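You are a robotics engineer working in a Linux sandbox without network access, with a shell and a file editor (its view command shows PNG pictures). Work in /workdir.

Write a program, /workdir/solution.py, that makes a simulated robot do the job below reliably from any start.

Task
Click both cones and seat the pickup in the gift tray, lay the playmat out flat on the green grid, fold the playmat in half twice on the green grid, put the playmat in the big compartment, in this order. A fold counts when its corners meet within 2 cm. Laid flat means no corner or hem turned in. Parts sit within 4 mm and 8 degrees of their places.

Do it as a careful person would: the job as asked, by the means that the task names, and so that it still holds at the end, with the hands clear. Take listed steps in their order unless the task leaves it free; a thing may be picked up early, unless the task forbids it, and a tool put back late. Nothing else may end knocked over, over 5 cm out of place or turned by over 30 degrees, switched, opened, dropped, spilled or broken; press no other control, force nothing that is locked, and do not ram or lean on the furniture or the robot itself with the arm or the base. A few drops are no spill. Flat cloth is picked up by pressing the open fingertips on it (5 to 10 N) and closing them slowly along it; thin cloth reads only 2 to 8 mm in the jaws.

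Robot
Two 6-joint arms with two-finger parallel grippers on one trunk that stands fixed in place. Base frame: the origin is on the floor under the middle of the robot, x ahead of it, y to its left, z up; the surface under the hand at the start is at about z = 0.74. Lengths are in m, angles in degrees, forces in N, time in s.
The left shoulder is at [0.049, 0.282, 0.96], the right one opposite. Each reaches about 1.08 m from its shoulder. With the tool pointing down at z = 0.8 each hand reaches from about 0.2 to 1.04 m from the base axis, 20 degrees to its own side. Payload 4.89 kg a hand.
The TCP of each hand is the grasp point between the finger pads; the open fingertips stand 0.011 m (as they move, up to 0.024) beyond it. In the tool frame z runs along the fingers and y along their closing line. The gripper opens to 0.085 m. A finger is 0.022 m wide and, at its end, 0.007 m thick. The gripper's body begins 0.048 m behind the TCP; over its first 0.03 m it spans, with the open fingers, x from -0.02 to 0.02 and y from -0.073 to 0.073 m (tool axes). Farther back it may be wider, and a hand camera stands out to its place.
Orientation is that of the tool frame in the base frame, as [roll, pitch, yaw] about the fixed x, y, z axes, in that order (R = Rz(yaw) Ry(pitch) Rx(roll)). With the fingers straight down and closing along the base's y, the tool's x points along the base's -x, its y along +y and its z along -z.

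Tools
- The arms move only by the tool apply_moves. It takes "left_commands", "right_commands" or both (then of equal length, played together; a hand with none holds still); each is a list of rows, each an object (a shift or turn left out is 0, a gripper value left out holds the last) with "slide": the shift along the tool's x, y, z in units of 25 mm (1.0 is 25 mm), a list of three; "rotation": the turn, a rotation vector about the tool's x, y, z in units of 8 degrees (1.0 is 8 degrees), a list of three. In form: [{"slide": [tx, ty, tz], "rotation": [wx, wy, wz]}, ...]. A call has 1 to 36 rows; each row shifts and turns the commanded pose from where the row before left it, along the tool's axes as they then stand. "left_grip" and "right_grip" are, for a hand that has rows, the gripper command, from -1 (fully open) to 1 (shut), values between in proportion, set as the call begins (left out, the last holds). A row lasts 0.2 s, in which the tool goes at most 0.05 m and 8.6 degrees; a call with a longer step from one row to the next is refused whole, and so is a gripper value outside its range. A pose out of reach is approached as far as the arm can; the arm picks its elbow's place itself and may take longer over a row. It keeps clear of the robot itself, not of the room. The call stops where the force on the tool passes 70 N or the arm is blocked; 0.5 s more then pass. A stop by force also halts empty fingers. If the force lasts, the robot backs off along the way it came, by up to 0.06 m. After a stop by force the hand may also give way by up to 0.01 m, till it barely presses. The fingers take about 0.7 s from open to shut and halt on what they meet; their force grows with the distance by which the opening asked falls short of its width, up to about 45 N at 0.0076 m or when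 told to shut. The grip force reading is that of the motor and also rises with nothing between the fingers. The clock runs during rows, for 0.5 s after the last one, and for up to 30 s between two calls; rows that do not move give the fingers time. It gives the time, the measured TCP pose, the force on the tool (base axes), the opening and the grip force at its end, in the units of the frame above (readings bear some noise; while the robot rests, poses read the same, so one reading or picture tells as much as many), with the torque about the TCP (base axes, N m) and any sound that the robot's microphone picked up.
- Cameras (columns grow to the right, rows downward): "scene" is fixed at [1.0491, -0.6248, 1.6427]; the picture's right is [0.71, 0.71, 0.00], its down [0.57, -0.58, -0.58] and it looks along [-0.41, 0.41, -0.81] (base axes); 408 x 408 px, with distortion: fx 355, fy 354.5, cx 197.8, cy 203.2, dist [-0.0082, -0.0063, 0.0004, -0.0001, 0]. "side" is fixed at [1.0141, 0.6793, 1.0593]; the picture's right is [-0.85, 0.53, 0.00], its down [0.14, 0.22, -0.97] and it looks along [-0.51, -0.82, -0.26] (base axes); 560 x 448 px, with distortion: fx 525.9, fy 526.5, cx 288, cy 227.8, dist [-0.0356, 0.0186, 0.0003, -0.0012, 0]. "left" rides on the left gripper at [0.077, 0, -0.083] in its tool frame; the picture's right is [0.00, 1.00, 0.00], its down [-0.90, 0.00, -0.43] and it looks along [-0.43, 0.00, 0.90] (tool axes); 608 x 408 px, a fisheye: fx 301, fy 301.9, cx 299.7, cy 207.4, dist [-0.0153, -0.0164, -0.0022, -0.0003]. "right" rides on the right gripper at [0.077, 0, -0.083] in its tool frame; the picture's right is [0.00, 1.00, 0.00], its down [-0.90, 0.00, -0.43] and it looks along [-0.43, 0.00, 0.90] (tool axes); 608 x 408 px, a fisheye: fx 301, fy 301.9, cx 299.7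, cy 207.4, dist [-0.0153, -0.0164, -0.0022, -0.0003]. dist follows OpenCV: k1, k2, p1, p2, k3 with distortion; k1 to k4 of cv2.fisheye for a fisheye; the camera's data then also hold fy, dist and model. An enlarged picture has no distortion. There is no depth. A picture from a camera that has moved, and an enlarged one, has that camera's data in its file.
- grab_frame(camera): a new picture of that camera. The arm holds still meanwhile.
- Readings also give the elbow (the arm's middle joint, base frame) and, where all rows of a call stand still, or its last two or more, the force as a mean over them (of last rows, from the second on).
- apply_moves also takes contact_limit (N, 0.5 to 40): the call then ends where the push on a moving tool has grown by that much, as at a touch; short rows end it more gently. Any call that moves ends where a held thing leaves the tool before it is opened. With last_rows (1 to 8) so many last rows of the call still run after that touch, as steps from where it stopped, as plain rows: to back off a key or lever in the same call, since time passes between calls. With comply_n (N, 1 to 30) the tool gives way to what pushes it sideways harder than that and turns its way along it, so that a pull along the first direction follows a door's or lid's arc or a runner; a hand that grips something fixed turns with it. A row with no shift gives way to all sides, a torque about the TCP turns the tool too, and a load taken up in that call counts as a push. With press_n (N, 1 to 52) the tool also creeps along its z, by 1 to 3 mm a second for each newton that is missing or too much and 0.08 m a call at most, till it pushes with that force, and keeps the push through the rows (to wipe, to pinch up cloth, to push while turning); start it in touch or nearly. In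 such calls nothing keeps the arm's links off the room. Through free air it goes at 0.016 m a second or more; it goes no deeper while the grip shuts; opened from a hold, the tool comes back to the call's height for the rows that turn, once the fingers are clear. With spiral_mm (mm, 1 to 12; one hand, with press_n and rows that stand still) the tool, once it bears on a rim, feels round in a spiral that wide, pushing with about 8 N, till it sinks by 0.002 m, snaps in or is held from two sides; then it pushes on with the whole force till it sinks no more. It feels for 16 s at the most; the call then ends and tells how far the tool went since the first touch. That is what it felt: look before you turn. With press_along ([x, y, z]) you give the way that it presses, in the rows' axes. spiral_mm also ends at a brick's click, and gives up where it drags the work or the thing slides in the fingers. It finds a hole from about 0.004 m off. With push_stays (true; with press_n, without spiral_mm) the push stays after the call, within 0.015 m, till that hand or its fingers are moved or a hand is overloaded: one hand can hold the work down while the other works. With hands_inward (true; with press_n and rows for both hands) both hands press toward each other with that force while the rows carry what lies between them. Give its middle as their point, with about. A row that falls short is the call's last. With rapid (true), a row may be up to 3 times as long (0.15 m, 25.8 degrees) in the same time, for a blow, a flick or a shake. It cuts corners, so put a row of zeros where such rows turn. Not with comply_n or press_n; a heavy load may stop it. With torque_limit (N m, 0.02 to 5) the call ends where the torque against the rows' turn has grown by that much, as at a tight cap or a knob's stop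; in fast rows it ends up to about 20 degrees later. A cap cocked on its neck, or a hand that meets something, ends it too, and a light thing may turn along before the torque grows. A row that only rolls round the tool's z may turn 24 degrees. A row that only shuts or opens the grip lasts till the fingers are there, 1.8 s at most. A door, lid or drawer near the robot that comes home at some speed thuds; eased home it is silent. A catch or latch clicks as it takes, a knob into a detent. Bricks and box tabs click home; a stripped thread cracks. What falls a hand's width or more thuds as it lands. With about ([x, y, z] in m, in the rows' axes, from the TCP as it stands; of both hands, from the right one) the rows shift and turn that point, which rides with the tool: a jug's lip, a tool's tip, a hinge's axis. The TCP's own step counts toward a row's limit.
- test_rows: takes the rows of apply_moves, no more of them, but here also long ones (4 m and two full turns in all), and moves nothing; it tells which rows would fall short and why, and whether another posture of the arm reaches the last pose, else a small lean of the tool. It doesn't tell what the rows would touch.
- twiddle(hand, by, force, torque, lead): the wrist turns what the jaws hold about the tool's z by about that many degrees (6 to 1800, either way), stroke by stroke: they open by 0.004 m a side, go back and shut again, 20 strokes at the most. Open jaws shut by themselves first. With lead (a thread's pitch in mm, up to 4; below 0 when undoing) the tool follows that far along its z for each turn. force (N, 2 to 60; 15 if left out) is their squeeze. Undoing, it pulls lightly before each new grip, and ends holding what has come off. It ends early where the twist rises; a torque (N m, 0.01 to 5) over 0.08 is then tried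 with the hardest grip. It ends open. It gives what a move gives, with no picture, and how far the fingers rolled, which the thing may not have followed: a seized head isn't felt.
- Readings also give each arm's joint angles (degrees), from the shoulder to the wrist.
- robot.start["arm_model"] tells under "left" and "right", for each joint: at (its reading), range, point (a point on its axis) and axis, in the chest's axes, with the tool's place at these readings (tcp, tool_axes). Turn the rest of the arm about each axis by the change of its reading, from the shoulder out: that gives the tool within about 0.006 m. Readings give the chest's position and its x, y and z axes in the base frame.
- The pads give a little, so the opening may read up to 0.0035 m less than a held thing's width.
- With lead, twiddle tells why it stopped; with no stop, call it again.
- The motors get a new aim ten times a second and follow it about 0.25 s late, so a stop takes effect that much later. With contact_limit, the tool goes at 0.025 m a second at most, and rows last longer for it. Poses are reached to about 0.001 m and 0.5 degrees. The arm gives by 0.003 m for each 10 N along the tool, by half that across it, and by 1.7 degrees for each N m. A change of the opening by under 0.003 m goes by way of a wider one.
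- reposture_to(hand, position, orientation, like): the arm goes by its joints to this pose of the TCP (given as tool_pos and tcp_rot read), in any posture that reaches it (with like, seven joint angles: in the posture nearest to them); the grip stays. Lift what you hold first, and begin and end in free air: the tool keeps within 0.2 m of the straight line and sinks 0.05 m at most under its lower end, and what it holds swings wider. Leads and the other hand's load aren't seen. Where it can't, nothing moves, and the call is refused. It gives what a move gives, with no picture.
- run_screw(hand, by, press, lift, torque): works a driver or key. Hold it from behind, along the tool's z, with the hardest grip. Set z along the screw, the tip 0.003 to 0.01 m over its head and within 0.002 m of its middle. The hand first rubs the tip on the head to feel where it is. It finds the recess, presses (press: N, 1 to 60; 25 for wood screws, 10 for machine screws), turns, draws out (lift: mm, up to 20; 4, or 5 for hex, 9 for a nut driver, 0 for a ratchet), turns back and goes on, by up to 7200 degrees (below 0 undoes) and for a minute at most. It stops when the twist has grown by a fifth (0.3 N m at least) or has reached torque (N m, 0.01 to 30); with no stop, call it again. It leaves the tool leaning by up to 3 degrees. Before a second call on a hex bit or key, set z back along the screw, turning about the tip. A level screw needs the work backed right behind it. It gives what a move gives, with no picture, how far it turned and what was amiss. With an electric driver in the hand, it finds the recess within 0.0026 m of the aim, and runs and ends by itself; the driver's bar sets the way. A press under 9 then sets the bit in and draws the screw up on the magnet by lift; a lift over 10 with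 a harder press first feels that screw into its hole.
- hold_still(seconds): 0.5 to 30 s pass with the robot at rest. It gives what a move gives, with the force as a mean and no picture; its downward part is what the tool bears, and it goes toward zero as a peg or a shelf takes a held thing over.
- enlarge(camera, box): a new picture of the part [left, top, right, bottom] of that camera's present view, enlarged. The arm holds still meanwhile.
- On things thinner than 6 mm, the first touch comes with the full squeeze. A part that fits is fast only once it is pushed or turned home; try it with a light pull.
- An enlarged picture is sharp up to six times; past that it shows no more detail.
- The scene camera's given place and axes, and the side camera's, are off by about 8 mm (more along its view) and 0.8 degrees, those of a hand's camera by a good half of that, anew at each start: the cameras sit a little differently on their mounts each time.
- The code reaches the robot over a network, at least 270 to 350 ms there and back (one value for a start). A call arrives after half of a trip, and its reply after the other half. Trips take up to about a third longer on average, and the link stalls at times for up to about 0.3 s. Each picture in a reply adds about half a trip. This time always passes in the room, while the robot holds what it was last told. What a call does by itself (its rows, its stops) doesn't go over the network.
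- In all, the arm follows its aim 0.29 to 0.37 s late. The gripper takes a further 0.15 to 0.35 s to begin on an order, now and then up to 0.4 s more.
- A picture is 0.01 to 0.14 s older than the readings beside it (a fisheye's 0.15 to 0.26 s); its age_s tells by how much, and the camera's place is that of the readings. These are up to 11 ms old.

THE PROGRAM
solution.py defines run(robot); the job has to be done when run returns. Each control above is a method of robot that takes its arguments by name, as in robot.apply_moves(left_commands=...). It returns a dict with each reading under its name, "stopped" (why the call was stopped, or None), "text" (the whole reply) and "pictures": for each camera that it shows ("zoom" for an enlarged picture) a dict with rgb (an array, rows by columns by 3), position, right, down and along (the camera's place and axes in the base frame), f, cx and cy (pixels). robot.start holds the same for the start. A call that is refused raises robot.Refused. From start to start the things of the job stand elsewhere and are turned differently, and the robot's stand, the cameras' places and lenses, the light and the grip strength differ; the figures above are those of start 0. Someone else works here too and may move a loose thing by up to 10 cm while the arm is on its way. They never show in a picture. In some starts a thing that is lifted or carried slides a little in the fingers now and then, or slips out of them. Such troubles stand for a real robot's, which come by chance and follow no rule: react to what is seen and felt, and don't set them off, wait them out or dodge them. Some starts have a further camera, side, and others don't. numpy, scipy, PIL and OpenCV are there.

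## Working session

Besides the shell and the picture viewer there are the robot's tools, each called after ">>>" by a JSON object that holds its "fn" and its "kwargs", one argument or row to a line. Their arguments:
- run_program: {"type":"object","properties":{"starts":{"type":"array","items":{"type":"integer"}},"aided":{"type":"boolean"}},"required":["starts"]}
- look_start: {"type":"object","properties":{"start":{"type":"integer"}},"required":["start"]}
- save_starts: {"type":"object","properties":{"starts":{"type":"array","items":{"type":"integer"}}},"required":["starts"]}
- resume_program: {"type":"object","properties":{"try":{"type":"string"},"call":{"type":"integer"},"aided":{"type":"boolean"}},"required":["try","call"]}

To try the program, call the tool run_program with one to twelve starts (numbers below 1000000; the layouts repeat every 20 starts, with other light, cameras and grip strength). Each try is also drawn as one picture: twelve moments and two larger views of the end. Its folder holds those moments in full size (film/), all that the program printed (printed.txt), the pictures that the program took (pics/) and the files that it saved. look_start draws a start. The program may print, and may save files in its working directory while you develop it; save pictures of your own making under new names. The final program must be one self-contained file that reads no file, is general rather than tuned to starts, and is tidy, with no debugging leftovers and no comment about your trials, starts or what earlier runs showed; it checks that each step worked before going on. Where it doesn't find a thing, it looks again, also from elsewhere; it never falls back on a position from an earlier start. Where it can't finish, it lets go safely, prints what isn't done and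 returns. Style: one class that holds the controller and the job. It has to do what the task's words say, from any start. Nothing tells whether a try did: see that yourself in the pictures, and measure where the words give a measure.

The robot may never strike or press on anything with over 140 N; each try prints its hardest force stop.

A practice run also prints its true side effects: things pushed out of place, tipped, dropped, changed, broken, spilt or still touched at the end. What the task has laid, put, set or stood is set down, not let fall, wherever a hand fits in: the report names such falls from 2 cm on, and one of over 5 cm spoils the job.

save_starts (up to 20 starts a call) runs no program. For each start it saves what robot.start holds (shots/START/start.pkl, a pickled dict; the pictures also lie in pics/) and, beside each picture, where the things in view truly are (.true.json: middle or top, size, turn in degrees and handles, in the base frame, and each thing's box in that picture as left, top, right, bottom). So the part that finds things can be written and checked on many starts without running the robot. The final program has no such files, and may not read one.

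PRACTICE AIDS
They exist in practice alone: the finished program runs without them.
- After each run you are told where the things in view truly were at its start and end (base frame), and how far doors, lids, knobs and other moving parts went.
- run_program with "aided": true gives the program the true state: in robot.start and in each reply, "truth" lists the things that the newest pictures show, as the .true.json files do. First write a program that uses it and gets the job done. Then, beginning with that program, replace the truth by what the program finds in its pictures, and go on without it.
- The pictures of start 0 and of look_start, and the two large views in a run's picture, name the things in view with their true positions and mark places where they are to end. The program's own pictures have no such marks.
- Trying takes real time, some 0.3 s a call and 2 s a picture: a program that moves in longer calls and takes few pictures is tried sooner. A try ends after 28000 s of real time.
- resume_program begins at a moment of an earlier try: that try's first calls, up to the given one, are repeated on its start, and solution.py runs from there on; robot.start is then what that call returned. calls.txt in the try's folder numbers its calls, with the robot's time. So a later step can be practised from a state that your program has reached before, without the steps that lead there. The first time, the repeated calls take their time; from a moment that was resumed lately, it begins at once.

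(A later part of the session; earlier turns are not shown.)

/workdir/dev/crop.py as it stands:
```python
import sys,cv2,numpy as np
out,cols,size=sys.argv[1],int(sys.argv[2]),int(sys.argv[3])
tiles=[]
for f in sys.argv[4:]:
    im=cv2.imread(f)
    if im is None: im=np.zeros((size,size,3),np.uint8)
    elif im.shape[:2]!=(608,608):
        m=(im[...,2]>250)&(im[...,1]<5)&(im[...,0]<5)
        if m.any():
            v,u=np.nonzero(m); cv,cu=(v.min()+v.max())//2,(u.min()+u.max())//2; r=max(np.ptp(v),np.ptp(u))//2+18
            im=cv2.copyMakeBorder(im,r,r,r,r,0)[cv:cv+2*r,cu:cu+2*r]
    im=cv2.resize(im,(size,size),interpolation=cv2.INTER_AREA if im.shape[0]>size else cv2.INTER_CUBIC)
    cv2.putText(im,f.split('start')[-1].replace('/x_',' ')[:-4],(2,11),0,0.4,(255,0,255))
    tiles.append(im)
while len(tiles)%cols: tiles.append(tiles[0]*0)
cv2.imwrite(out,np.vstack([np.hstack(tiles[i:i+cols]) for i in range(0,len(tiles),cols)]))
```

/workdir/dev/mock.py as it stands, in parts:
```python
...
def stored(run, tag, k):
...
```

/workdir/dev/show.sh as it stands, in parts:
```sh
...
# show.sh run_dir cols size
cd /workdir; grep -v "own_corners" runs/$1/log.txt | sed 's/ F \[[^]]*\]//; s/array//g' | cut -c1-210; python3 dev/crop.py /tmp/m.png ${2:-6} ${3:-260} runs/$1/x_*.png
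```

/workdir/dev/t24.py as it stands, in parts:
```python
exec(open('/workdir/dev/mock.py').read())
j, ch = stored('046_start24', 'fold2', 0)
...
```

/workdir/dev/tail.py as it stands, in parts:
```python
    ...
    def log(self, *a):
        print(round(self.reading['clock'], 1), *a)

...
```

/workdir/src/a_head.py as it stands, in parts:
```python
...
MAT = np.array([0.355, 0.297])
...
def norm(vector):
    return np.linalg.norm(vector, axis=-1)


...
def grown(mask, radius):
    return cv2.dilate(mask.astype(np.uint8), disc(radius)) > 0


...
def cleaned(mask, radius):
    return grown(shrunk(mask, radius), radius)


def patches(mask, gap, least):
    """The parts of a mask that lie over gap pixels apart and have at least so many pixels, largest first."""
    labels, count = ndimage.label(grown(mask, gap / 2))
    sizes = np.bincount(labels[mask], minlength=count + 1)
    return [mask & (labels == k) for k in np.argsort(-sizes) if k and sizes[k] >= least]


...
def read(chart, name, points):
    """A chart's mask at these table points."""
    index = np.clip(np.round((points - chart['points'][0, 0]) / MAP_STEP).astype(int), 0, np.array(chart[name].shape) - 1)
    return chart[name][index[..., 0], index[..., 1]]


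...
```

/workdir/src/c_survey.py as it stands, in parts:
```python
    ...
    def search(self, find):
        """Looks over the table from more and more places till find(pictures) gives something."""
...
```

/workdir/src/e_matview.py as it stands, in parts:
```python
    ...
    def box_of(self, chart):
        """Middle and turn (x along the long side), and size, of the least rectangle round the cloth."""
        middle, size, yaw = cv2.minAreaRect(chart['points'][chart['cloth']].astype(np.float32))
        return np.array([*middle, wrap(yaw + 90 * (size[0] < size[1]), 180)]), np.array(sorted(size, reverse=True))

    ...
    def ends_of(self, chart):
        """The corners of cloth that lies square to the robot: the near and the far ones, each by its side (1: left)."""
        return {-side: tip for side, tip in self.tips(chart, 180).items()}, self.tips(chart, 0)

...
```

```bash
cd /workdir/runs; for s in 22 39; do grep -E "TRUE|flatness|spread plan|stretched.*left|lopsided|tauten|fold plan|pinched" 047_start$s/log.txt | sed 's/np.float64//g; s/array//g; s/call [0-9]* pic [0-9]* //; s/\(pinched [a-z]*\).* w /\1 /' | cut -c1-130 | sed -n '1,/fold1/p'; echo; done; python3 ../dev/crop.py /tmp/m.png 8 235 $(ls 047_start22/x_*scan.png 047_start39/x_*{scan,tent,back}.png | sort)
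```

```text
183.6 scan TRUE [[674, 60, 5], [480, -131, 1], [533, -156, 1], [749, -86, 1]] 0.5
183.6 flatness [ 0.575 -0.109 32.619] [0.349 0.182] 0.472 [0.059 0.06  0.022 0.   ] -0.001 -0.007
183.6 spread plan 0.51 27 0 (False, -0.011, (216.6212723925747)) {-1: ([ 0.702, -0.096]), 1: ([0.641, 0.009])}
202.2 scan TRUE [[661, 90, 4], [498, -130, 1], [570, -197, 1], [799, -159, 1]] 0.69
202.2 flatness [ 0.591 -0.119 28.56 ] [0.336 0.293] 0.673 [0.061 0.054 0.02  0.012] -0.001 -0.012
202.2 spread plan 0.14 28 0 (False, -0.011, (128.29045450215713)) {-1: ([ 0.754, -0.165]), 1: ([0.641, 0.035])}
220.9 pinched left 0.0024 gf 16.2 []
220.9 pinched right 0.002 gf 29.5 []
227.7 stretched 0.116 left [0.3884, -0.0063, 1.1465, -90.2001, -0.0997, 0.1003] F [0.5, -1.2, 0.2] w 0.0024 gf 15.4 ["stopped in r
227.7 stretched 0.116 right [0.3921, -0.2424, 1.1483, -90.0005, -0.1, 0.6] F [-0.3, 0.9, 0.5] w 0.002 gf 28.9 ["stopped in row 1 (
230.9 03_down TRUE [[332, 25, 188], [316, -21, -81], [315, -223, -121], [339, -260, 153]] 0.16
251.2 scan TRUE [[746, 34, 5], [453, -73, 1], [481, -300, 1], [791, -254, 1]] 0.81
251.2 flatness [ 0.612 -0.138  8.45 ] [0.322 0.305] 0.795 [0.051 0.037 0.059 0.038] -0.0 -0.02
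251.2 spread plan 0.74 5 0 (False, -0.011, (171.19237796608317)) {-1: ([ 0.734, -0.246]), 1: ([ 0.71 , -0.007])}
271.8 pinched left 0.0032 gf 32.6 []
271.8 pinched right 0.0021 gf 37.3 []
278.4 stretched 0.122 left [0.3909, -0.0008, 1.1488, -90.3, 0.0026, 0.5] F [0.1, -1.9, 0.0] w 0.0032 gf 32.6 ["stopped in row 1 (l
278.4 stretched 0.122 right [0.3876, -0.2483, 1.1469, -89.8, -0.0017, 0.5] F [-0.3, 2.7, -1.5] w 0.0021 gf 37.0 ["stopped in row 1
281.6 05_down TRUE [[330, 33, 149], [338, -21, -76], [338, -296, -55], [325, -245, 117]] 0.11
302.9 scan TRUE [[769, 31, 7], [479, -41, 8], [535, -327, 1], [756, -255, 1]] 0.8
302.9 flatness [  0.648  -0.148 -80.858] [0.317 0.306] 0.8 [0.032 0.06  0.056 0.055] -0.001 0.005
302.9 spread plan 0.71 -256 -360 (False, -0.011, (28.32944041815628)) {-1: ([ 0.749, -0.02 ]), 1: ([ 0.516, -0.076])}
318.3 pinched left 0.0019 gf 36.2 []
318.3 pinched right 0.0024 gf 36.2 []
327.7 stretched 0.139 left [0.3889, 0.016, 1.1476, -90.1003, -0.1996, 0.2003] F [0.8, -2.7, -0.3] w 0.0019 gf 36.5 ["stopped in ro
327.7 stretched 0.139 right [0.3884, -0.2662, 1.1476, -89.8, 0.1, 0.0003] F [-0.4, 4.1, 0.6] w 0.002 gf 35.4 ["stopped in row 2 (l
331.3 07_down TRUE [[340, -311, 112], [331, 30, 91], [331, 37, -122], [318, -240, -100]] 0.14
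351.8 scan TRUE [[724, -314, 6], [722, 35, 9], [475, 61, 1], [461, -288, 1]] 0.88
351.8 flatness [ 0.593 -0.127 88.657] [0.37  0.282] 0.87 [0.059 0.04  0.061 0.055] 0.014 -0.005
351.8 tauten 0.048 1 2 0.034
370.0 scan TRUE [[724, -310, 6], [749, 34, 9], [458, 62, 1], [460, -290, 1]] 0.95
370.0 flatness [ 0.593 -0.121 85.145] [0.356 0.303] 0.935 [0.061 0.055 0.061 0.055] 0.022 -0.009
370.0 tauten 0.034 0 3 0.023
388.2 scan TRUE [[736, -315, 3], [748, 33, 9], [458, 62, 1], [442, -287, 1]] 0.98
388.2 flatness [ 0.594 -0.126 87.406] [0.366 0.309] 0.977 [0.06  0.054 0.066 0.057] 0.022 -0.005
388.2 tauten 0.016 1 3 0.025
404.5 scan TRUE [[731, -309, 3], [755, 41, 9], [464, 62, 1], [440, -286, 1]] 0.96
404.5 flatness [ 0.598 -0.121 85.066] [0.356 0.303] 0.957 [0.06  0.059 0.066 0.057] 0.022 -0.012
404.5 tauten 0.009 2 3 -0.0
404.5 flat TRUE [[731, -309, 3], [755, 41, 9], [464, 62, 1], [440, -286, 1]] 0.96
404.5 fold plan 86 (-0.01, (7.572014507797292))
420.5 pinched left 0.0022 gf 34.7 []
420.5 pinched right 0.0025 gf 30.4 []
422.5 12_tent TRUE [[732, -287, 3], [749, 19, 9], [458, 44, 1], [438, -263, 1]] 0.87
422.5 lopsided {1: (0.0030000000000000027), -1: (0.0)} [0.0022, 0.0025]
428.0 13_hang TRUE [[714, -225, 18], [704, -209, 25], [416, -221, 23], [419, -222, 26]] 0.09
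433.4 14_laid TRUE [[714, -188, 8], [707, -182, 1], [416, -183, 1], [420, -184, 3]] 0.5
438.1 15_free TRUE [[714, -188, 8], [707, -182, 1], [416, -183, 1], [420, -184, 3]] 0.5
447.2 fold1 TRUE [[714, -188, 8], [707, -182, 1], [416, -183, 1], [420, -184, 3]] 0.5

219.8 scan TRUE [[760, 70, 1], [575, -118, 1], [636, -120, 1], [841, -62, 2]] 0.42
219.8 flatness [ 0.659 -0.087 31.357] [0.338 0.183] 0.406 [0.066 0.061 0.016 0.   ] -0.001 -0.003
219.8 spread plan 0.37 31 0 (False, -0.011, (205.45116038719573)) {-1: ([ 0.794, -0.074]), 1: ([0.732, 0.032])}
237.9 scan TRUE [[764, 90, 1], [606, -127, 1], [699, -162, 1], [914, -165, 2]] 0.63
237.9 flatness [ 0.703 -0.118 30.136] [0.317 0.306] 0.617 [0.067 0.055 0.012 0.01 ] -0.001 -0.0
237.9 spread plan 0.57 29 0 (False, -0.011, (120.70687687725402)) {-1: ([ 0.861, -0.167]), 1: ([0.741, 0.045])}
257.9 pinched left 0.0022 gf 20.3 []
257.9 pinched right 0.0026 gf 20.8 []
264.8 stretched 0.123 left [0.4875, -0.0014, 1.1463, -89.9003, -0.1005, 0.2998] F [0.2, -1.9, 0.2] w 0.0022 gf 20.7 ["stopped in r
264.8 stretched 0.123 right [0.4878, -0.2505, 1.1467, -89.8997, 0.0995, 0.3002] F [-0.1, 2.1, 0.7] w 0.0026 gf 21.4 ["stopped in r
267.9 03_down TRUE [[415, 25, 144], [402, -8, -103], [424, -277, -116], [424, -273, 149]] 0.09
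287.1 scan TRUE [[886, 22, 1], [602, -2, 18], [579, -278, 2], [885, -273, 1]] 0.85
287.1 flatness [ 0.728 -0.133 -0.417] [0.316 0.316] 0.855 [0.059 0.043 0.061 0.047] 0.022 -0.022
287.1 tauten 0.069 2 3 0.024
304.2 scan TRUE [[909, 23, 1], [569, -7, 19], [575, -288, 1], [870, -266, 1]] 0.92
304.2 flatness [ 0.731 -0.13   1.838] [0.36  0.308] 0.917 [0.062 0.044 0.06  0.046] 0.022 -0.003
304.2 tauten 0.06 0 1 0.049
321.2 scan TRUE [[899, 25, 1], [568, -7, 19], [554, -286, 2], [909, -265, 2]] 0.97
321.2 flatness [ 0.724 -0.136  3.003] [0.37  0.307] 0.981 [0.064 0.056 0.059 0.046] 0.021 -0.004
321.2 tauten 0.024 1 3 0.03
336.6 scan TRUE [[890, 23, 1], [559, 0, 19], [562, -278, 2], [908, -267, 3]] 0.94
336.6 flatness [ 0.722 -0.129  1.42 ] [0.359 0.3  ] 0.942 [0.066 0.059 0.059 0.046] 0.022 -0.004
336.6 tauten 0.023 2 3 -0.003
353.1 scan TRUE [[894, 23, 1], [555, -1, 19], [562, -278, 2], [905, -266, 3]] 0.95
353.1 flatness [ 0.72  -0.128  1.863] [0.362 0.301] 0.958 [0.067 0.061 0.059 0.046] 0.022 -0.004
353.1 ear TRUE [[894, 23, 1], [555, -1, 19], [562, -278, 2], [905, -266, 3]] 0.95
366.9 ear TRUE [[885, 30, 1], [533, 16, 17], [557, -273, 2], [895, -259, 3]] 0.95
370.9 scan TRUE [[885, 30, 1], [533, 16, 17], [557, -273, 2], [895, -259, 3]] 0.95
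370.9 flatness [ 0.711 -0.12   1.863] [0.361 0.301] 0.957 [0.067 0.061 0.058 0.054] 0.023 -0.013
370.9 flat TRUE [[885, 30, 1], [533, 16, 17], [557, -273, 2], [895, -259, 3]] 0.95
370.9 fold plan 184 (-0.01, (180.0))
390.9 pinched left 0.0023 gf 20.8 []
390.9 pinched right 0.0024 gf 20.5 []
392.8 12_tent TRUE [[861, 44, 1], [556, 11, 17], [580, -279, 3], [892, -250, 3]] 0.87
392.8 lopsided {-1: (0.0020000000000000018), 1: (-0.02300000000000002)} [0.0023, 0.0024]
400.9 13_back TRUE [[863, 44, 1], [554, 10, 17], [580, -279, 1], [896, -247, 1]] 0.88
405.6 scan TRUE [[863, 44, 1], [554, 10, 17], [580, -279, 1], [896, -247, 1]] 0.88
405.6 flatness [ 0.717 -0.122  5.343] [0.333 0.309] 0.887 [0.061 0.048 0.059 0.054] 0.023 -0.013
405.6 tauten 0.043 2 3 0.001
423.4 scan TRUE [[884, 46, 1], [532, 6, 17], [575, -281, 1], [900, -249, 3]] 0.95
423.4 flatness [ 0.718 -0.118  5.194] [0.363 0.305] 0.966 [0.066 0.055 0.059 0.053] 0.024 -0.009
423.4 tauten 0.028 0 1 0.002
439.5 scan TRUE [[881, 46, 1], [536, 6, 17], [559, -281, 3], [913, -247, 3]] 0.98
439.5 flatness [ 0.717 -0.123  5.711] [0.364 0.309] 0.993 [0.066 0.058 0.06  0.053] 0.023 0.001
439.5 tauten 0.008 0 3 0.006
439.5 ear TRUE [[881, 46, 1], [536, 6, 17], [559, -281, 3], [913, -247, 3]] 0.98
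453.4 ear TRUE [[881, 46, 1], [532, 8, 16], [559, -281, 3], [910, -246, 3]] 0.99
457.5 scan TRUE [[881, 46, 1], [532, 8, 16], [559, -281, 3], [910, -246, 3]] 0.99
457.5 flatness [ 0.716 -0.122  5.379] [0.363 0.308] 0.994 [0.066 0.059 0.059 0.054] 0.023 -0.001
457.5 tauten 0.007 0 1 0.003
457.5 fold plan 187 (-0.01, (180.0))
477.9 pinched left 0.0025 gf 20.9 []
477.9 pinched right 0.0021 gf 20.3 []
479.9 20_tent TRUE [[859, 46, 1], [554, 8, 16], [582, -282, 2], [891, -246, 3]] 0.87
479.9 lopsided {-1: (0.0010000000000000009), 1: (0.006000000000000005)} [0.0025, 0.0021]
487.7 21_hang TRUE [[820, -228, 24], [814, -210, 29], [521, -217, 22], [523, -224, 24]] 0.1
492.7 22_laid TRUE [[818, -186, 2], [815, -181, 1], [520, -184, 1], [519, -184, 5]] 0.51
497.3 23_free TRUE [[818, -186, 2], [815, -181, 1], [520, -184, 1], [519, -184, 5]] 0.51
508.7 fold1 TRUE [[818, -186, 2], [815, -181, 1], [520, -184, 1], [519, -184, 5]] 0.51
```

View /tmp/m.png

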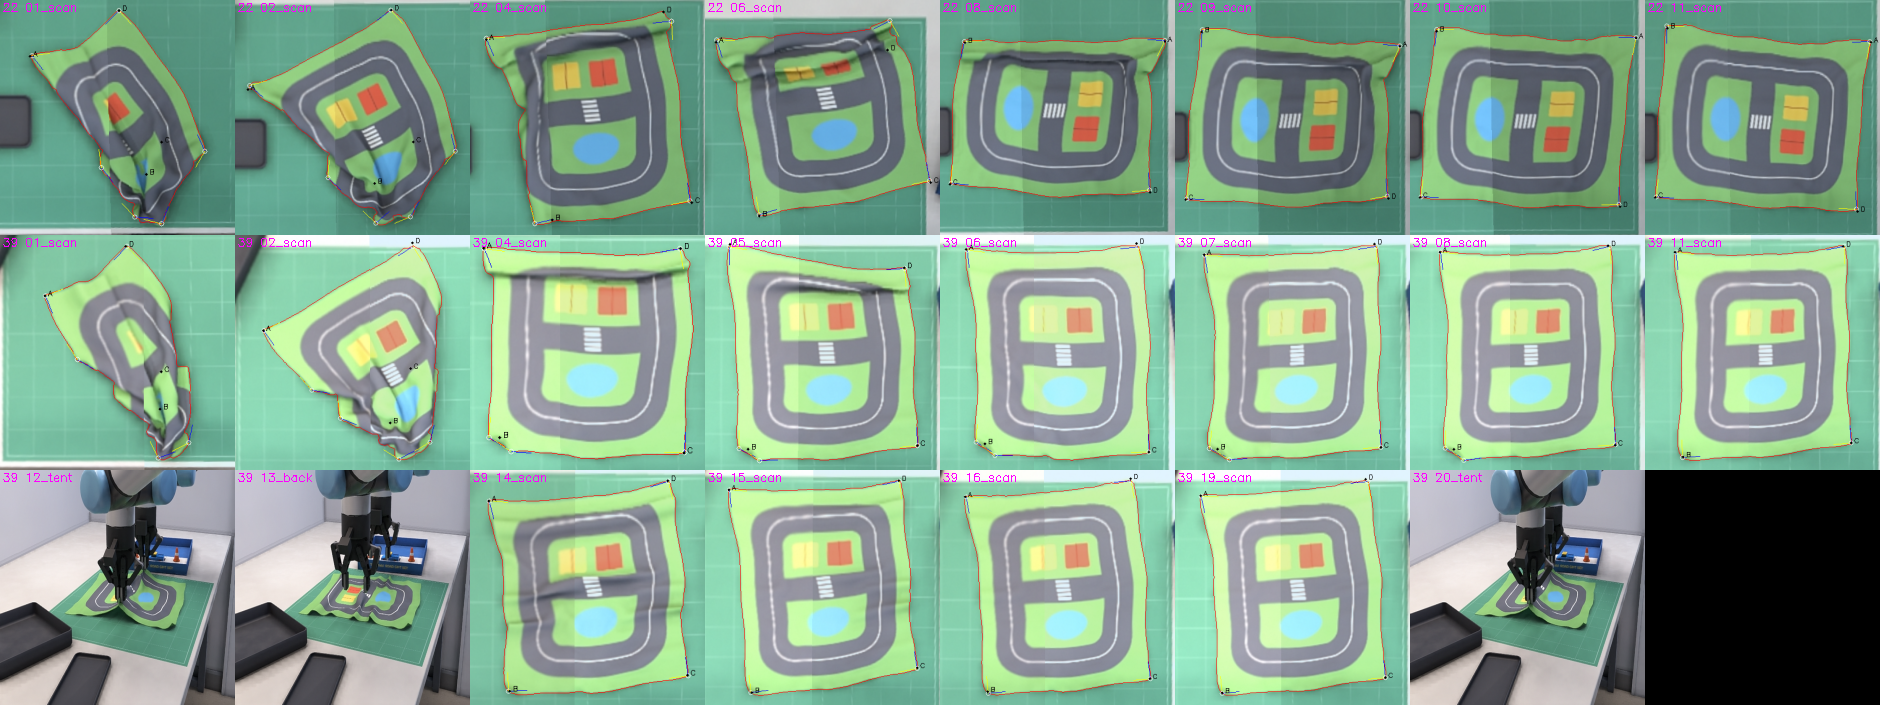

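```bash
cd /workdir/runs; for d in 047_start{20,23,24,26,27,29,33,38} 041_start{20,22,23,24,26,27,28,29,33,36,38,39}; do echo "$d $(sed -n '/stretched/,/fold plan/p' $d/log.txt | grep flatness | sed -n '1p;$p' | sed 's/.*flatness//; s/ 0\./ ./g; s/\[0\./[./g; s/  */ /g' | tr '\n' '>')"; done
```

```text
047_start20  [ .629 -0.126 .595] [.319 .311] .866 [.052 .04 .059 .059] .008 -0.021> [ .627 -0.123 1.202] [.361 .305] .988 [.062 .058 .06 .058] .023 -0.0>
047_start23  [ .733 -0.033 1.631] [.318 .309] .852 [.054 .039 .059 .059] .018 -0.016> [ .729 -0.031 2.667] [.361 .304] .97 [.062 .058 .06 .058] .023 .005>
047_start24  [ .613 -0.018 -3.749] [.33 .314] .872 [.056 .043 .06 .059] .018 -0.026> [ .611 -0.013 -4.764] [.36 .302] .961 [.063 .058 .06 .058] .022 -0.011>
047_start26  [ .68 -0.081 2.63 ] [.318 .311] .855 [.057 .039 .059 .057] .019 -0.014> [ .681 -0.078 3.209] [.361 .305] .98 [.064 .057 .061 .059] .023 .009>
047_start27  [ .665 -0.17 -4.541] [.336 .317] .901 [.055 .044 .059 .057] .019 -0.016> [ .661 -0.169 -3.441] [.362 .306] .983 [.064 .059 .06 .058] .022 -0.011>
047_start29  [ .578 -0.081 . ] [.324 .315] .877 [.052 .04 .059 .059] .019 -0.02> [ .576 -0.084 1.836] [.36 .304] .971 [.062 .057 .06 .059] .023 .001>
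047_start33  [ .61 -0.167 -4.1 ] [.323 .313] .865 [.052 .04 .059 .057] .016 -0.03> [ .613 -0.16 -3.983] [.36 .304] .971 [.063 .058 .059 .058] .022 -0.008>
047_start38  [ .565 -0.124 -2.812] [.339 .314] .887 [.056 .045 .059 .059] .021 -0.026> [ .561 -0.117 -3.452] [.361 .303] .968 [.065 .058 .06 .059] .023 -0.012>
041_start20  [ .637 -0.132 2.842] [.333 .309] .876 [.054 .035 .06 .059] .015 -0.0> [ .633 -0.13 3.691] [.368 .306] .988 [.063 .055 .061 .059] .022 .006>
041_start22  [ .632 -0.132 2.403] [.319 .313] .865 [.057 .039 .058 .058] .017 -0.015> [ .63 -0.128 1.427] [.36 .313] .983 [.064 .055 .059 .058] .023 .003>
041_start23  [ .735 -0.036 -89.598] [.355 .304] .916 [.032 .058 .064 .06 ] -0.001 -0.006> [ .755 -0.03 79.461] [.356 .298] .886 [.066 .051 .033 .057] -0.0 .007>
041_start24  [ .614 -0.045 8.785] [.345 .304] .895 [.057 .04 .058 .058] .014 -0.007> [ .611 -0.048 9.118] [.364 .305] .986 [.066 .056 .059 .057] .023 -0.003>
041_start26  [ .667 -0.066 -4.199] [.34 .315] .881 [.058 .047 .06 .059] .021 -0.027> [ .664 -0.06 -4.764] [.362 .304] .969 [.062 .061 .06 .059] .022 -0.006>
041_start27  [ .666 -0.171 -1.822] [.332 .315] .903 [.055 .038 .06 .058] .015 -0.024> [ .668 -0.171 -0.462] [.369 .31 ] .998 [.065 .058 .06 .057] .023 -0.007>
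041_start28  [ .631 -0.117 .424] [.319 .304] .709 [.06 .037 .058 .029] -0.001 -0.018> [ .601 -0.146 -3.959] [.366 .307] .997 [.063 .058 .059 .056] .021 -0.017>
041_start29  [ .588 -0.084 -86.005] [.364 .261] .787 [.049 .051 .066 .039] -0.001 -0.002> [ .572 -0.076 -87.357] [.359 .296] .931 [.058 .056 .065 .058] -0.001 -0.009>
041_start33  [ .614 -0.179 2.186] [.341 .306] .871 [.047 .041 .059 .049] .016 -0.022> [ .601 -0.175 3.755] [.359 .306] .97 [.059 .054 .058 .055] .021 -0.023>
041_start36  [ .68 -0.028 1.802] [.319 .311] .859 [.055 .04 .058 .058] .019 -0.018> [ .685 -0.034 2.845] [.364 .309] .993 [.063 .057 .06 .058] .022 .009>
041_start38  [ .587 -0.106 84.958] [.356 .287] .818 [.066 .048 .023 .057] -0.0 -0.024> [ .575 -0.132 3.013] [.372 .308] .994 [.064 .056 .06 .059] .023 -0.003>
041_start39  [ .71 -0.12 -5.194] [.332 .32 ] .896 [.055 .043 .057 .059] .019 -0.02> [ .708 -0.121 -3.419] [.371 .311] .994 [.064 .056 .056 .059] .023 -0.008>
```

```bash
cd /workdir; cat > dev/t25.py <<'E'
exec(open('/workdir/dev/mock.py').read())
import glob
for d in sorted(glob.glob('/workdir/runs/047_start*')):
    run = d.split('/')[-1]
    for k in (0, -1):
        j, ch = stored(run, 'scan', k)
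        h, s, v = np.moveaxis(ch['hsv'], -1, 0)
        m = cleaned(ch['cloth'] & (h > 170) & (h < 222) & (s > 0.22) & (v > 0.55), 3)
        road = ch['cloth'] & ~grown(ch['lime'], 4) & ~grown(m, 4)
        p = patches(m, 2, 100)
        print(run, k, [(q.sum(), np.median(ch['hsv'][q], 0).round(2).tolist()) for q in p[:2]], 'road', np.median(ch['hsv'][road], 0).round(2), (ch['points'][p[0]].mean(0) - ch['points'][ch['cloth']].mean(0)).round(3) if p else None)
E
python3 dev/t25.py 2>&1 | sed 's/np.int64//g; s/\(\.[0-9][0-9]\)[0-9]\{4,\}/\1/g'
```

```text
047_start20 0 [] road [222.71   0.15   0.44] None
047_start20 -1 [((2983), [203.61, 0.50, 0.87])] road [224.91   0.15   0.51] [-0.064 -0.004]
047_start22 0 [] road [221.49   0.16   0.43] None
047_start22 -1 [((2980), [204.88, 0.54, 0.91])] road [222.53   0.17   0.45] [0.003 0.059]
047_start23 0 [] road [222.2    0.14   0.48] None
047_start23 -1 [((2834), [200.41, 0.46, 0.93])] road [225.48   0.14   0.54] [-0.063 -0.004]
047_start24 0 [((311), [203.19, 0.51, 0.81])] road [222.07   0.16   0.45] [-0.089 -0.037]
047_start24 -1 [((2889), [202.97, 0.5, 0.91])] road [223.68   0.17   0.48] [-0.063  0.003]
047_start26 0 [((373), [204.67, 0.54, 0.81])] road [224.35   0.15   0.44] [-0.091 -0.042]
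047_start26 -1 [((2982), [205.25, 0.54, 0.95])] road [225.6    0.15   0.47] [-0.063 -0.006]
047_start27 0 [((129), [199.52, 0.5, 0.75])] road [222.18   0.16   0.47] [-0.094 -0.04 ]
047_start27 -1 [((3007), [204.33, 0.54, 0.92])] road [223.34   0.17   0.51] [-0.064  0.   ]
047_start28 0 [((1302), [205.67, 0.54, 0.87])] road [225.44   0.15   0.48] [-0.104 -0.031]
047_start28 -1 [((2852), [201.91, 0.49, 1.0])] road [226.97   0.16   0.54] [ 0.004 -0.062]
047_start29 0 [] road [225.59   0.15   0.48] None
047_start29 -1 [((2906), [203.36, 0.49, 0.87])] road [229.4    0.15   0.47] [-0.062 -0.003]
047_start33 0 [((680), [201.39, 0.55, 0.70])] road [220.05   0.19   0.46] [-0.091 -0.044]
047_start33 -1 [((2880), [198.82, 0.47, 0.86])] road [221.65   0.19   0.5 ] [-0.063  0.001]
047_start36 0 [((1672), [205.00, 0.56, 0.70])] road [221.67   0.17   0.4 ] [-0.102 -0.011]
047_start36 -1 [((2965), [204.00, 0.55, 0.76])] road [222.25   0.18   0.42] [ 0.002 -0.062]
047_start38 0 [((356), [203.32, 0.55, 0.74])] road [226.11   0.15   0.5 ] [-0.093 -0.033]
047_start38 -1 [((2901), [199.91, 0.43, 1.0])] road [230.97   0.15   0.56] [-0.063  0.001]
047_start39 0 [] road [239.41   0.08   0.57] None
047_start39 -1 [((2725), [188.07, 0.36, 1.0])] road [234.95   0.08   0.66] [-0.063 -0.009]
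```

```bash
cd /workdir/runs; for d in 047_start*; do echo "$d $(sed -n '/STATE fold1/,/stance/p' $d/log.txt | grep -E 'misses|rubbed|rub ' | sed 's/np.float64//g; s/.*misses/M/; s/\(\.[0-9][0-9][0-9]\)[0-9]*/\1/g; s/.*rubbed \(.\).* F \[.*, \(.*\)\] w.*/\1\2/; s/.* rub .*array(\[ *\S* *\(\S*\),.*/splay\1/' | tr -d '(){}' | tr '\n' ' ')"; done
```

```text
047_start20 M -1: -0.061, 1: -0.052 splay10. l5.8 r2.4 M -1: -0.001, 1: -0.002 
047_start22 M -1: -0.058, 1: -0.048 splay10. l6.5 r1.0 M -1: 0.005, 1: -0.002 splay10. l1.0 r2.0 M -1: 0.005, 1: -0.002 splay10. l3.4 r2.9 
047_start23 M -1: -0.063, 1: -0.054 splay10. l4.3 r4.7 M -1: 0.001, 1: -0.003 
047_start24 M -1: -0.062, 1: -0.053 splay10. l5.9 r4.8 M -1: 0.001, 1: -0.005 splay0. l4.8 r4.4 M -1: 0.002, 1: -0.001 
047_start26 M -1: -0.062, 1: -0.054 splay0. l5.9 r4.7 M -1: 0.003, 1: -0.002 
047_start27 M -1: -0.063, 1: -0.053 splay10. l6.1 r2.8 M -1: 0.000, 1: -0.001 
047_start28 M -1: -0.049, 1: -0.059 splay0. l3.4 r5.3 M -1: 0.001, 1: -0.009 splay0. l3.9 r5.3 M -1: 0.003, 1: -0.005 splay0. l0.0 r2.0 
047_start29 M -1: -0.064, 1: -0.054 splay0. l3.5 r3.1 M -1: 0.003, 1: -0.005 splay10. l2.1 r2.2 M -1: 0.003, 1: -0.004 splay10. l-0.6 r0.6 
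047_start33 M -1: -0.058, 1: -0.051 splay10. l4.4 r3.3 M -1: 0.002, 1: -0.005 splay10. l0.6 r0.5 M -1: 0.004, 1: -0.005 splay10. l2.5 r2.7 
047_start36 M -1: -0.049, 1: -0.053 splay10. l4.5 r5.1 M -1: -0.003, 1: -0.012 splay10. l3.8 r3.5 M -1: 0.000, 1: -0.006 splay10. l5.1 r5.0 
047_start38 M -1: -0.064, 1: -0.053 splay10. l4.4 r2.4 M -1: -0.006, 1: -0.006 splay0. l5.6 r5.0 M -1: 0.001, 1: 0.001 
047_start39 M -1: -0.060, 1: -0.052 splay10. l5.1 r4.0 M -1: 0.002, 1: -0.004 splay10. l1.8 r1.8 M -1: 0.001, 1: -0.004 splay0. l4.3 r2.9 
```

```bash
cd /workdir; cat > dev/t26.py <<'E'
exec(open('/workdir/dev/mock.py').read())
import glob, ast
def true(run, tag):
    m = re.search(tag + r' TRUE (\[\[.*\]\])', open(f'/workdir/runs/{run}/log.txt').read())
    c = np.array(ast.literal_eval(m.group(1)), float)
    return c, sorted(round(norm(c[a] - c[b])) for a, b in itertools.combinations(range(4), 2))
for tag, runs in (('fold1', '04[17]'), ('fold2', '04[17]')):
  for d in sorted(glob.glob(f'/workdir/runs/{runs}_start*')):
    run = d.split('/')[-1]
    try: j, ch = stored(run, tag, 0)
    except Exception as e: continue
    c, g = true(run, tag)
    near, far = j.ends_of(ch)
    f, size = j.box_of(ch)
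    r = lambda v: np.round(np.array(v) * 1000).astype(int).tolist()
    print(run, tag, g[:2] if tag == 'fold1' else g[-1], 'box', r(size), 'area', round(ch['cloth'].sum() * 1e-6 / MAT.prod(), 3), 'len R,L', r([norm(far[s] - near[s]) for s in (-1, 1)]), 'wid n,f', r([norm(e[1] - e[-1]) for e in (near, far)]),
          'border n,f', r([read(ch, 'border', e[-1]) for e in (near, far)]))
E
python3 dev/t26.py 2>&1
```

```text
041_start20 fold1 [11, 13] box [316, 182] area 0.504 len R,L [304, 301] wid n,f [172, 177] border n,f [63, 64]
041_start22 fold1 [13, 14] box [315, 182] area 0.501 len R,L [306, 301] wid n,f [167, 178] border n,f [62, 65]
041_start23 fold1 [6, 34] box [300, 193] area 0.493 len R,L [285, 293] wid n,f [176, 189] border n,f [63, 54]
041_start24 fold1 [7, 8] box [313, 180] area 0.497 len R,L [300, 301] wid n,f [171, 176] border n,f [59, 66]
041_start26 fold1 [18, 21] box [312, 176] area 0.483 len R,L [297, 291] wid n,f [173, 158] border n,f [60, 66]
041_start27 fold1 [9, 13] box [316, 182] area 0.505 len R,L [306, 300] wid n,f [171, 178] border n,f [63, 66]
041_start28 fold1 [10, 11] box [313, 182] area 0.505 len R,L [305, 300] wid n,f [169, 177] border n,f [63, 63]
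041_start29 fold1 [5, 18] box [305, 183] area 0.487 len R,L [294, 277] wid n,f [175, 170] border n,f [61, 59]
041_start33 fold1 [7, 9] box [314, 177] area 0.489 len R,L [295, 299] wid n,f [171, 173] border n,f [60, 61]
041_start36 fold1 [3, 12] box [315, 180] area 0.503 len R,L [299, 302] wid n,f [174, 176] border n,f [60, 66]
041_start38 fold1 [10, 17] box [317, 181] area 0.504 len R,L [306, 305] wid n,f [173, 160] border n,f [63, 65]
041_start39 fold1 [17, 26] box [320, 182] area 0.507 len R,L [309, 303] wid n,f [159, 177] border n,f [61, 64]
047_start20 fold1 [4, 11] box [311, 181] area 0.5 len R,L [300, 300] wid n,f [172, 176] border n,f [61, 64]
047_start22 fold1 [5, 12] box [311, 182] area 0.49 len R,L [299, 297] wid n,f [171, 179] border n,f [60, 68]
047_start23 fold1 [3, 12] box [313, 183] area 0.501 len R,L [298, 300] wid n,f [174, 176] border n,f [61, 66]
047_start24 fold1 [2, 10] box [311, 182] area 0.497 len R,L [297, 296] wid n,f [174, 176] border n,f [60, 65]
047_start26 fold1 [3, 7] box [311, 184] area 0.503 len R,L [299, 296] wid n,f [176, 177] border n,f [61, 66]
047_start27 fold1 [4, 7] box [313, 186] area 0.505 len R,L [301, 295] wid n,f [174, 178] border n,f [63, 66]
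047_start28 fold1 [14, 28] box [310, 180] area 0.483 len R,L [296, 290] wid n,f [176, 156] border n,f [68, 57]
047_start29 fold1 [3, 11] box [310, 183] area 0.5 len R,L [298, 297] wid n,f [174, 175] border n,f [60, 65]
047_start33 fold1 [5, 8] box [311, 182] area 0.498 len R,L [300, 297] wid n,f [171, 176] border n,f [61, 63]
047_start36 fold1 [7, 12] box [304, 186] area 0.497 len R,L [298, 290] wid n,f [171, 166] border n,f [61, 59]
047_start38 fold1 [4, 10] box [312, 181] area 0.5 len R,L [299, 299] wid n,f [173, 176] border n,f [60, 66]
047_start39 fold1 [4, 6] box [311, 187] area 0.511 len R,L [298, 296] wid n,f [174, 181] border n,f [62, 66]
041_start20 fold2 55 box [189, 160] area 0.255 len R,L [152, 150] wid n,f [161, 175] border n,f [18, 63]
041_start22 fold2 177 box [257, 189] area 0.323 len R,L [140, 187] wid n,f [176, 208] border n,f [24, 63]
041_start23 fold2 132 box [221, 189] area 0.293 len R,L [171, 141] wid n,f [175, 174] border n,f [20, 45]
041_start24 fold2 45 box [200, 161] area 0.26 len R,L [145, 149] wid n,f [155, 181] border n,f [23, 64]
041_start26 fold2 43 box [194, 159] area 0.257 len R,L [150, 117] wid n,f [164, 191] border n,f [26, 63]
041_start27 fold2 57 box [178, 172] area 0.25 len R,L [162, 109] wid n,f [163, 159] border n,f [20, 63]
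041_start28 fold2 252 box [270, 189] area 0.332 len R,L [151, 120] wid n,f [170, 263] border n,f [21, 61]
041_start29 fold2 69 box [197, 178] area 0.279 len R,L [136, 136] wid n,f [168, 163] border n,f [24, 59]
041_start33 fold2 64 box [188, 167] area 0.266 len R,L [146, 148] wid n,f [166, 177] border n,f [24, 61]
041_start36 fold2 48 box [208, 162] area 0.259 len R,L [137, 112] wid n,f [162, 206] border n,f [24, 59]
041_start38 fold2 230 box [229, 228] area 0.319 len R,L [148, 141] wid n,f [174, 245] border n,f [23, 61]
041_start39 fold2 49 box [192, 170] area 0.267 len R,L [162, 140] wid n,f [157, 179] border n,f [25, 62]
047_start20 fold2 9 box [181, 160] area 0.256 len R,L [144, 153] wid n,f [176, 175] border n,f [25, 66]
047_start22 fold2 12 box [182, 161] area 0.265 len R,L [147, 154] wid n,f [175, 172] border n,f [25, 63]
047_start23 fold2 11 box [182, 159] area 0.262 len R,L [147, 153] wid n,f [177, 170] border n,f [24, 64]
047_start24 fold2 10 box [183, 158] area 0.262 len R,L [145, 150] wid n,f [176, 173] border n,f [24, 64]
047_start26 fold2 12 box [186, 157] area 0.268 len R,L [147, 150] wid n,f [177, 174] border n,f [24, 64]
047_start27 fold2 11 box [186, 162] area 0.272 len R,L [152, 151] wid n,f [177, 173] border n,f [23, 67]
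047_start28 fold2 22 box [180, 158] area 0.25 len R,L [150, 144] wid n,f [174, 164] border n,f [29, 65]
047_start29 fold2 16 box [182, 158] area 0.259 len R,L [146, 149] wid n,f [176, 168] border n,f [24, 64]
047_start33 fold2 10 box [182, 156] area 0.259 len R,L [149, 147] wid n,f [176, 172] border n,f [24, 66]
047_start36 fold2 27 box [182, 165] area 0.259 len R,L [153, 142] wid n,f [174, 167] border n,f [41, 67]
047_start38 fold2 10 box [181, 159] area 0.26 len R,L [149, 151] wid n,f [175, 172] border n,f [24, 68]
047_start39 fold2 10 box [187, 158] area 0.266 len R,L [147, 149] wid n,f [178, 177] border n,f [26, 66]
```

```bash
cd /workdir; cp src/f_mat.py dev/f_mat_047.txt; cp src/e_matview.py dev/e_matview_047.txt; grep -l "GIVE UP" runs/04[0-7]*/log.txt | head; grep -h "SLIP" runs/04[017]*/log.txt | cut -c1-90; grep -n "PINCH_DEPTH\|PINCH_INSET\|HEM_LEAD\|GRID_CELLS\|TRAY_WALL" src/*.py | cut -c1-100
```

```text
109.0 SLIP stopped in row 8 (right hand): the held thing left the tool; the commanded pose
32.2 SLIP stopped in row 10 (right hand): the held thing left the tool; the commanded pose
34.5 SLIP stopped in row 11 (right hand): the held thing left the tool; the commanded pose
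360.3 SLIP stopped in row 2 (right hand): the held thing left the tool; the commanded pose
137.5 SLIP stopped in row 7 (right hand): the held thing left the tool; the commanded pose
106.7 SLIP stopped in row 15 (right hand): the held thing left the tool; the commanded pos
194.5 SLIP stopped in row 3 (right hand): the held thing left the tool; the commanded pose
423.8 SLIP stopped in row 2 (right hand): the held thing left the tool; the commanded pose
463.4 SLIP stopped in row 4 (right hand): the held thing left the tool; the commanded pose
123.3 SLIP stopped in row 7 (right hand): the held thing left the tool; the commanded pose
src/a_head.py:22:GRID_CELLS = (8, 9)
src/a_head.py:26:TRAY_WALL = 0.003
src/a_head.py:44:PINCH_DEPTH = 0.020     # From the hem to the middle of the pinch, so that the oute
src/a_head.py:45:PINCH_INSET = 0.024     # From a corner along the hem to the middle of the pinch.
src/a_head.py:46:HEM_LEAD = 0.026        # How far ahead of the fingertips a pinched hem comes to li
src/c_survey.py:22:        for axis, cells in enumerate(GRID_CELLS):
src/f_mat.py:598:            walls = [((0, (TRAY[1] - TRAY_WALL) / 2), 0), *[((side * (TRAY[0] - TRA
```

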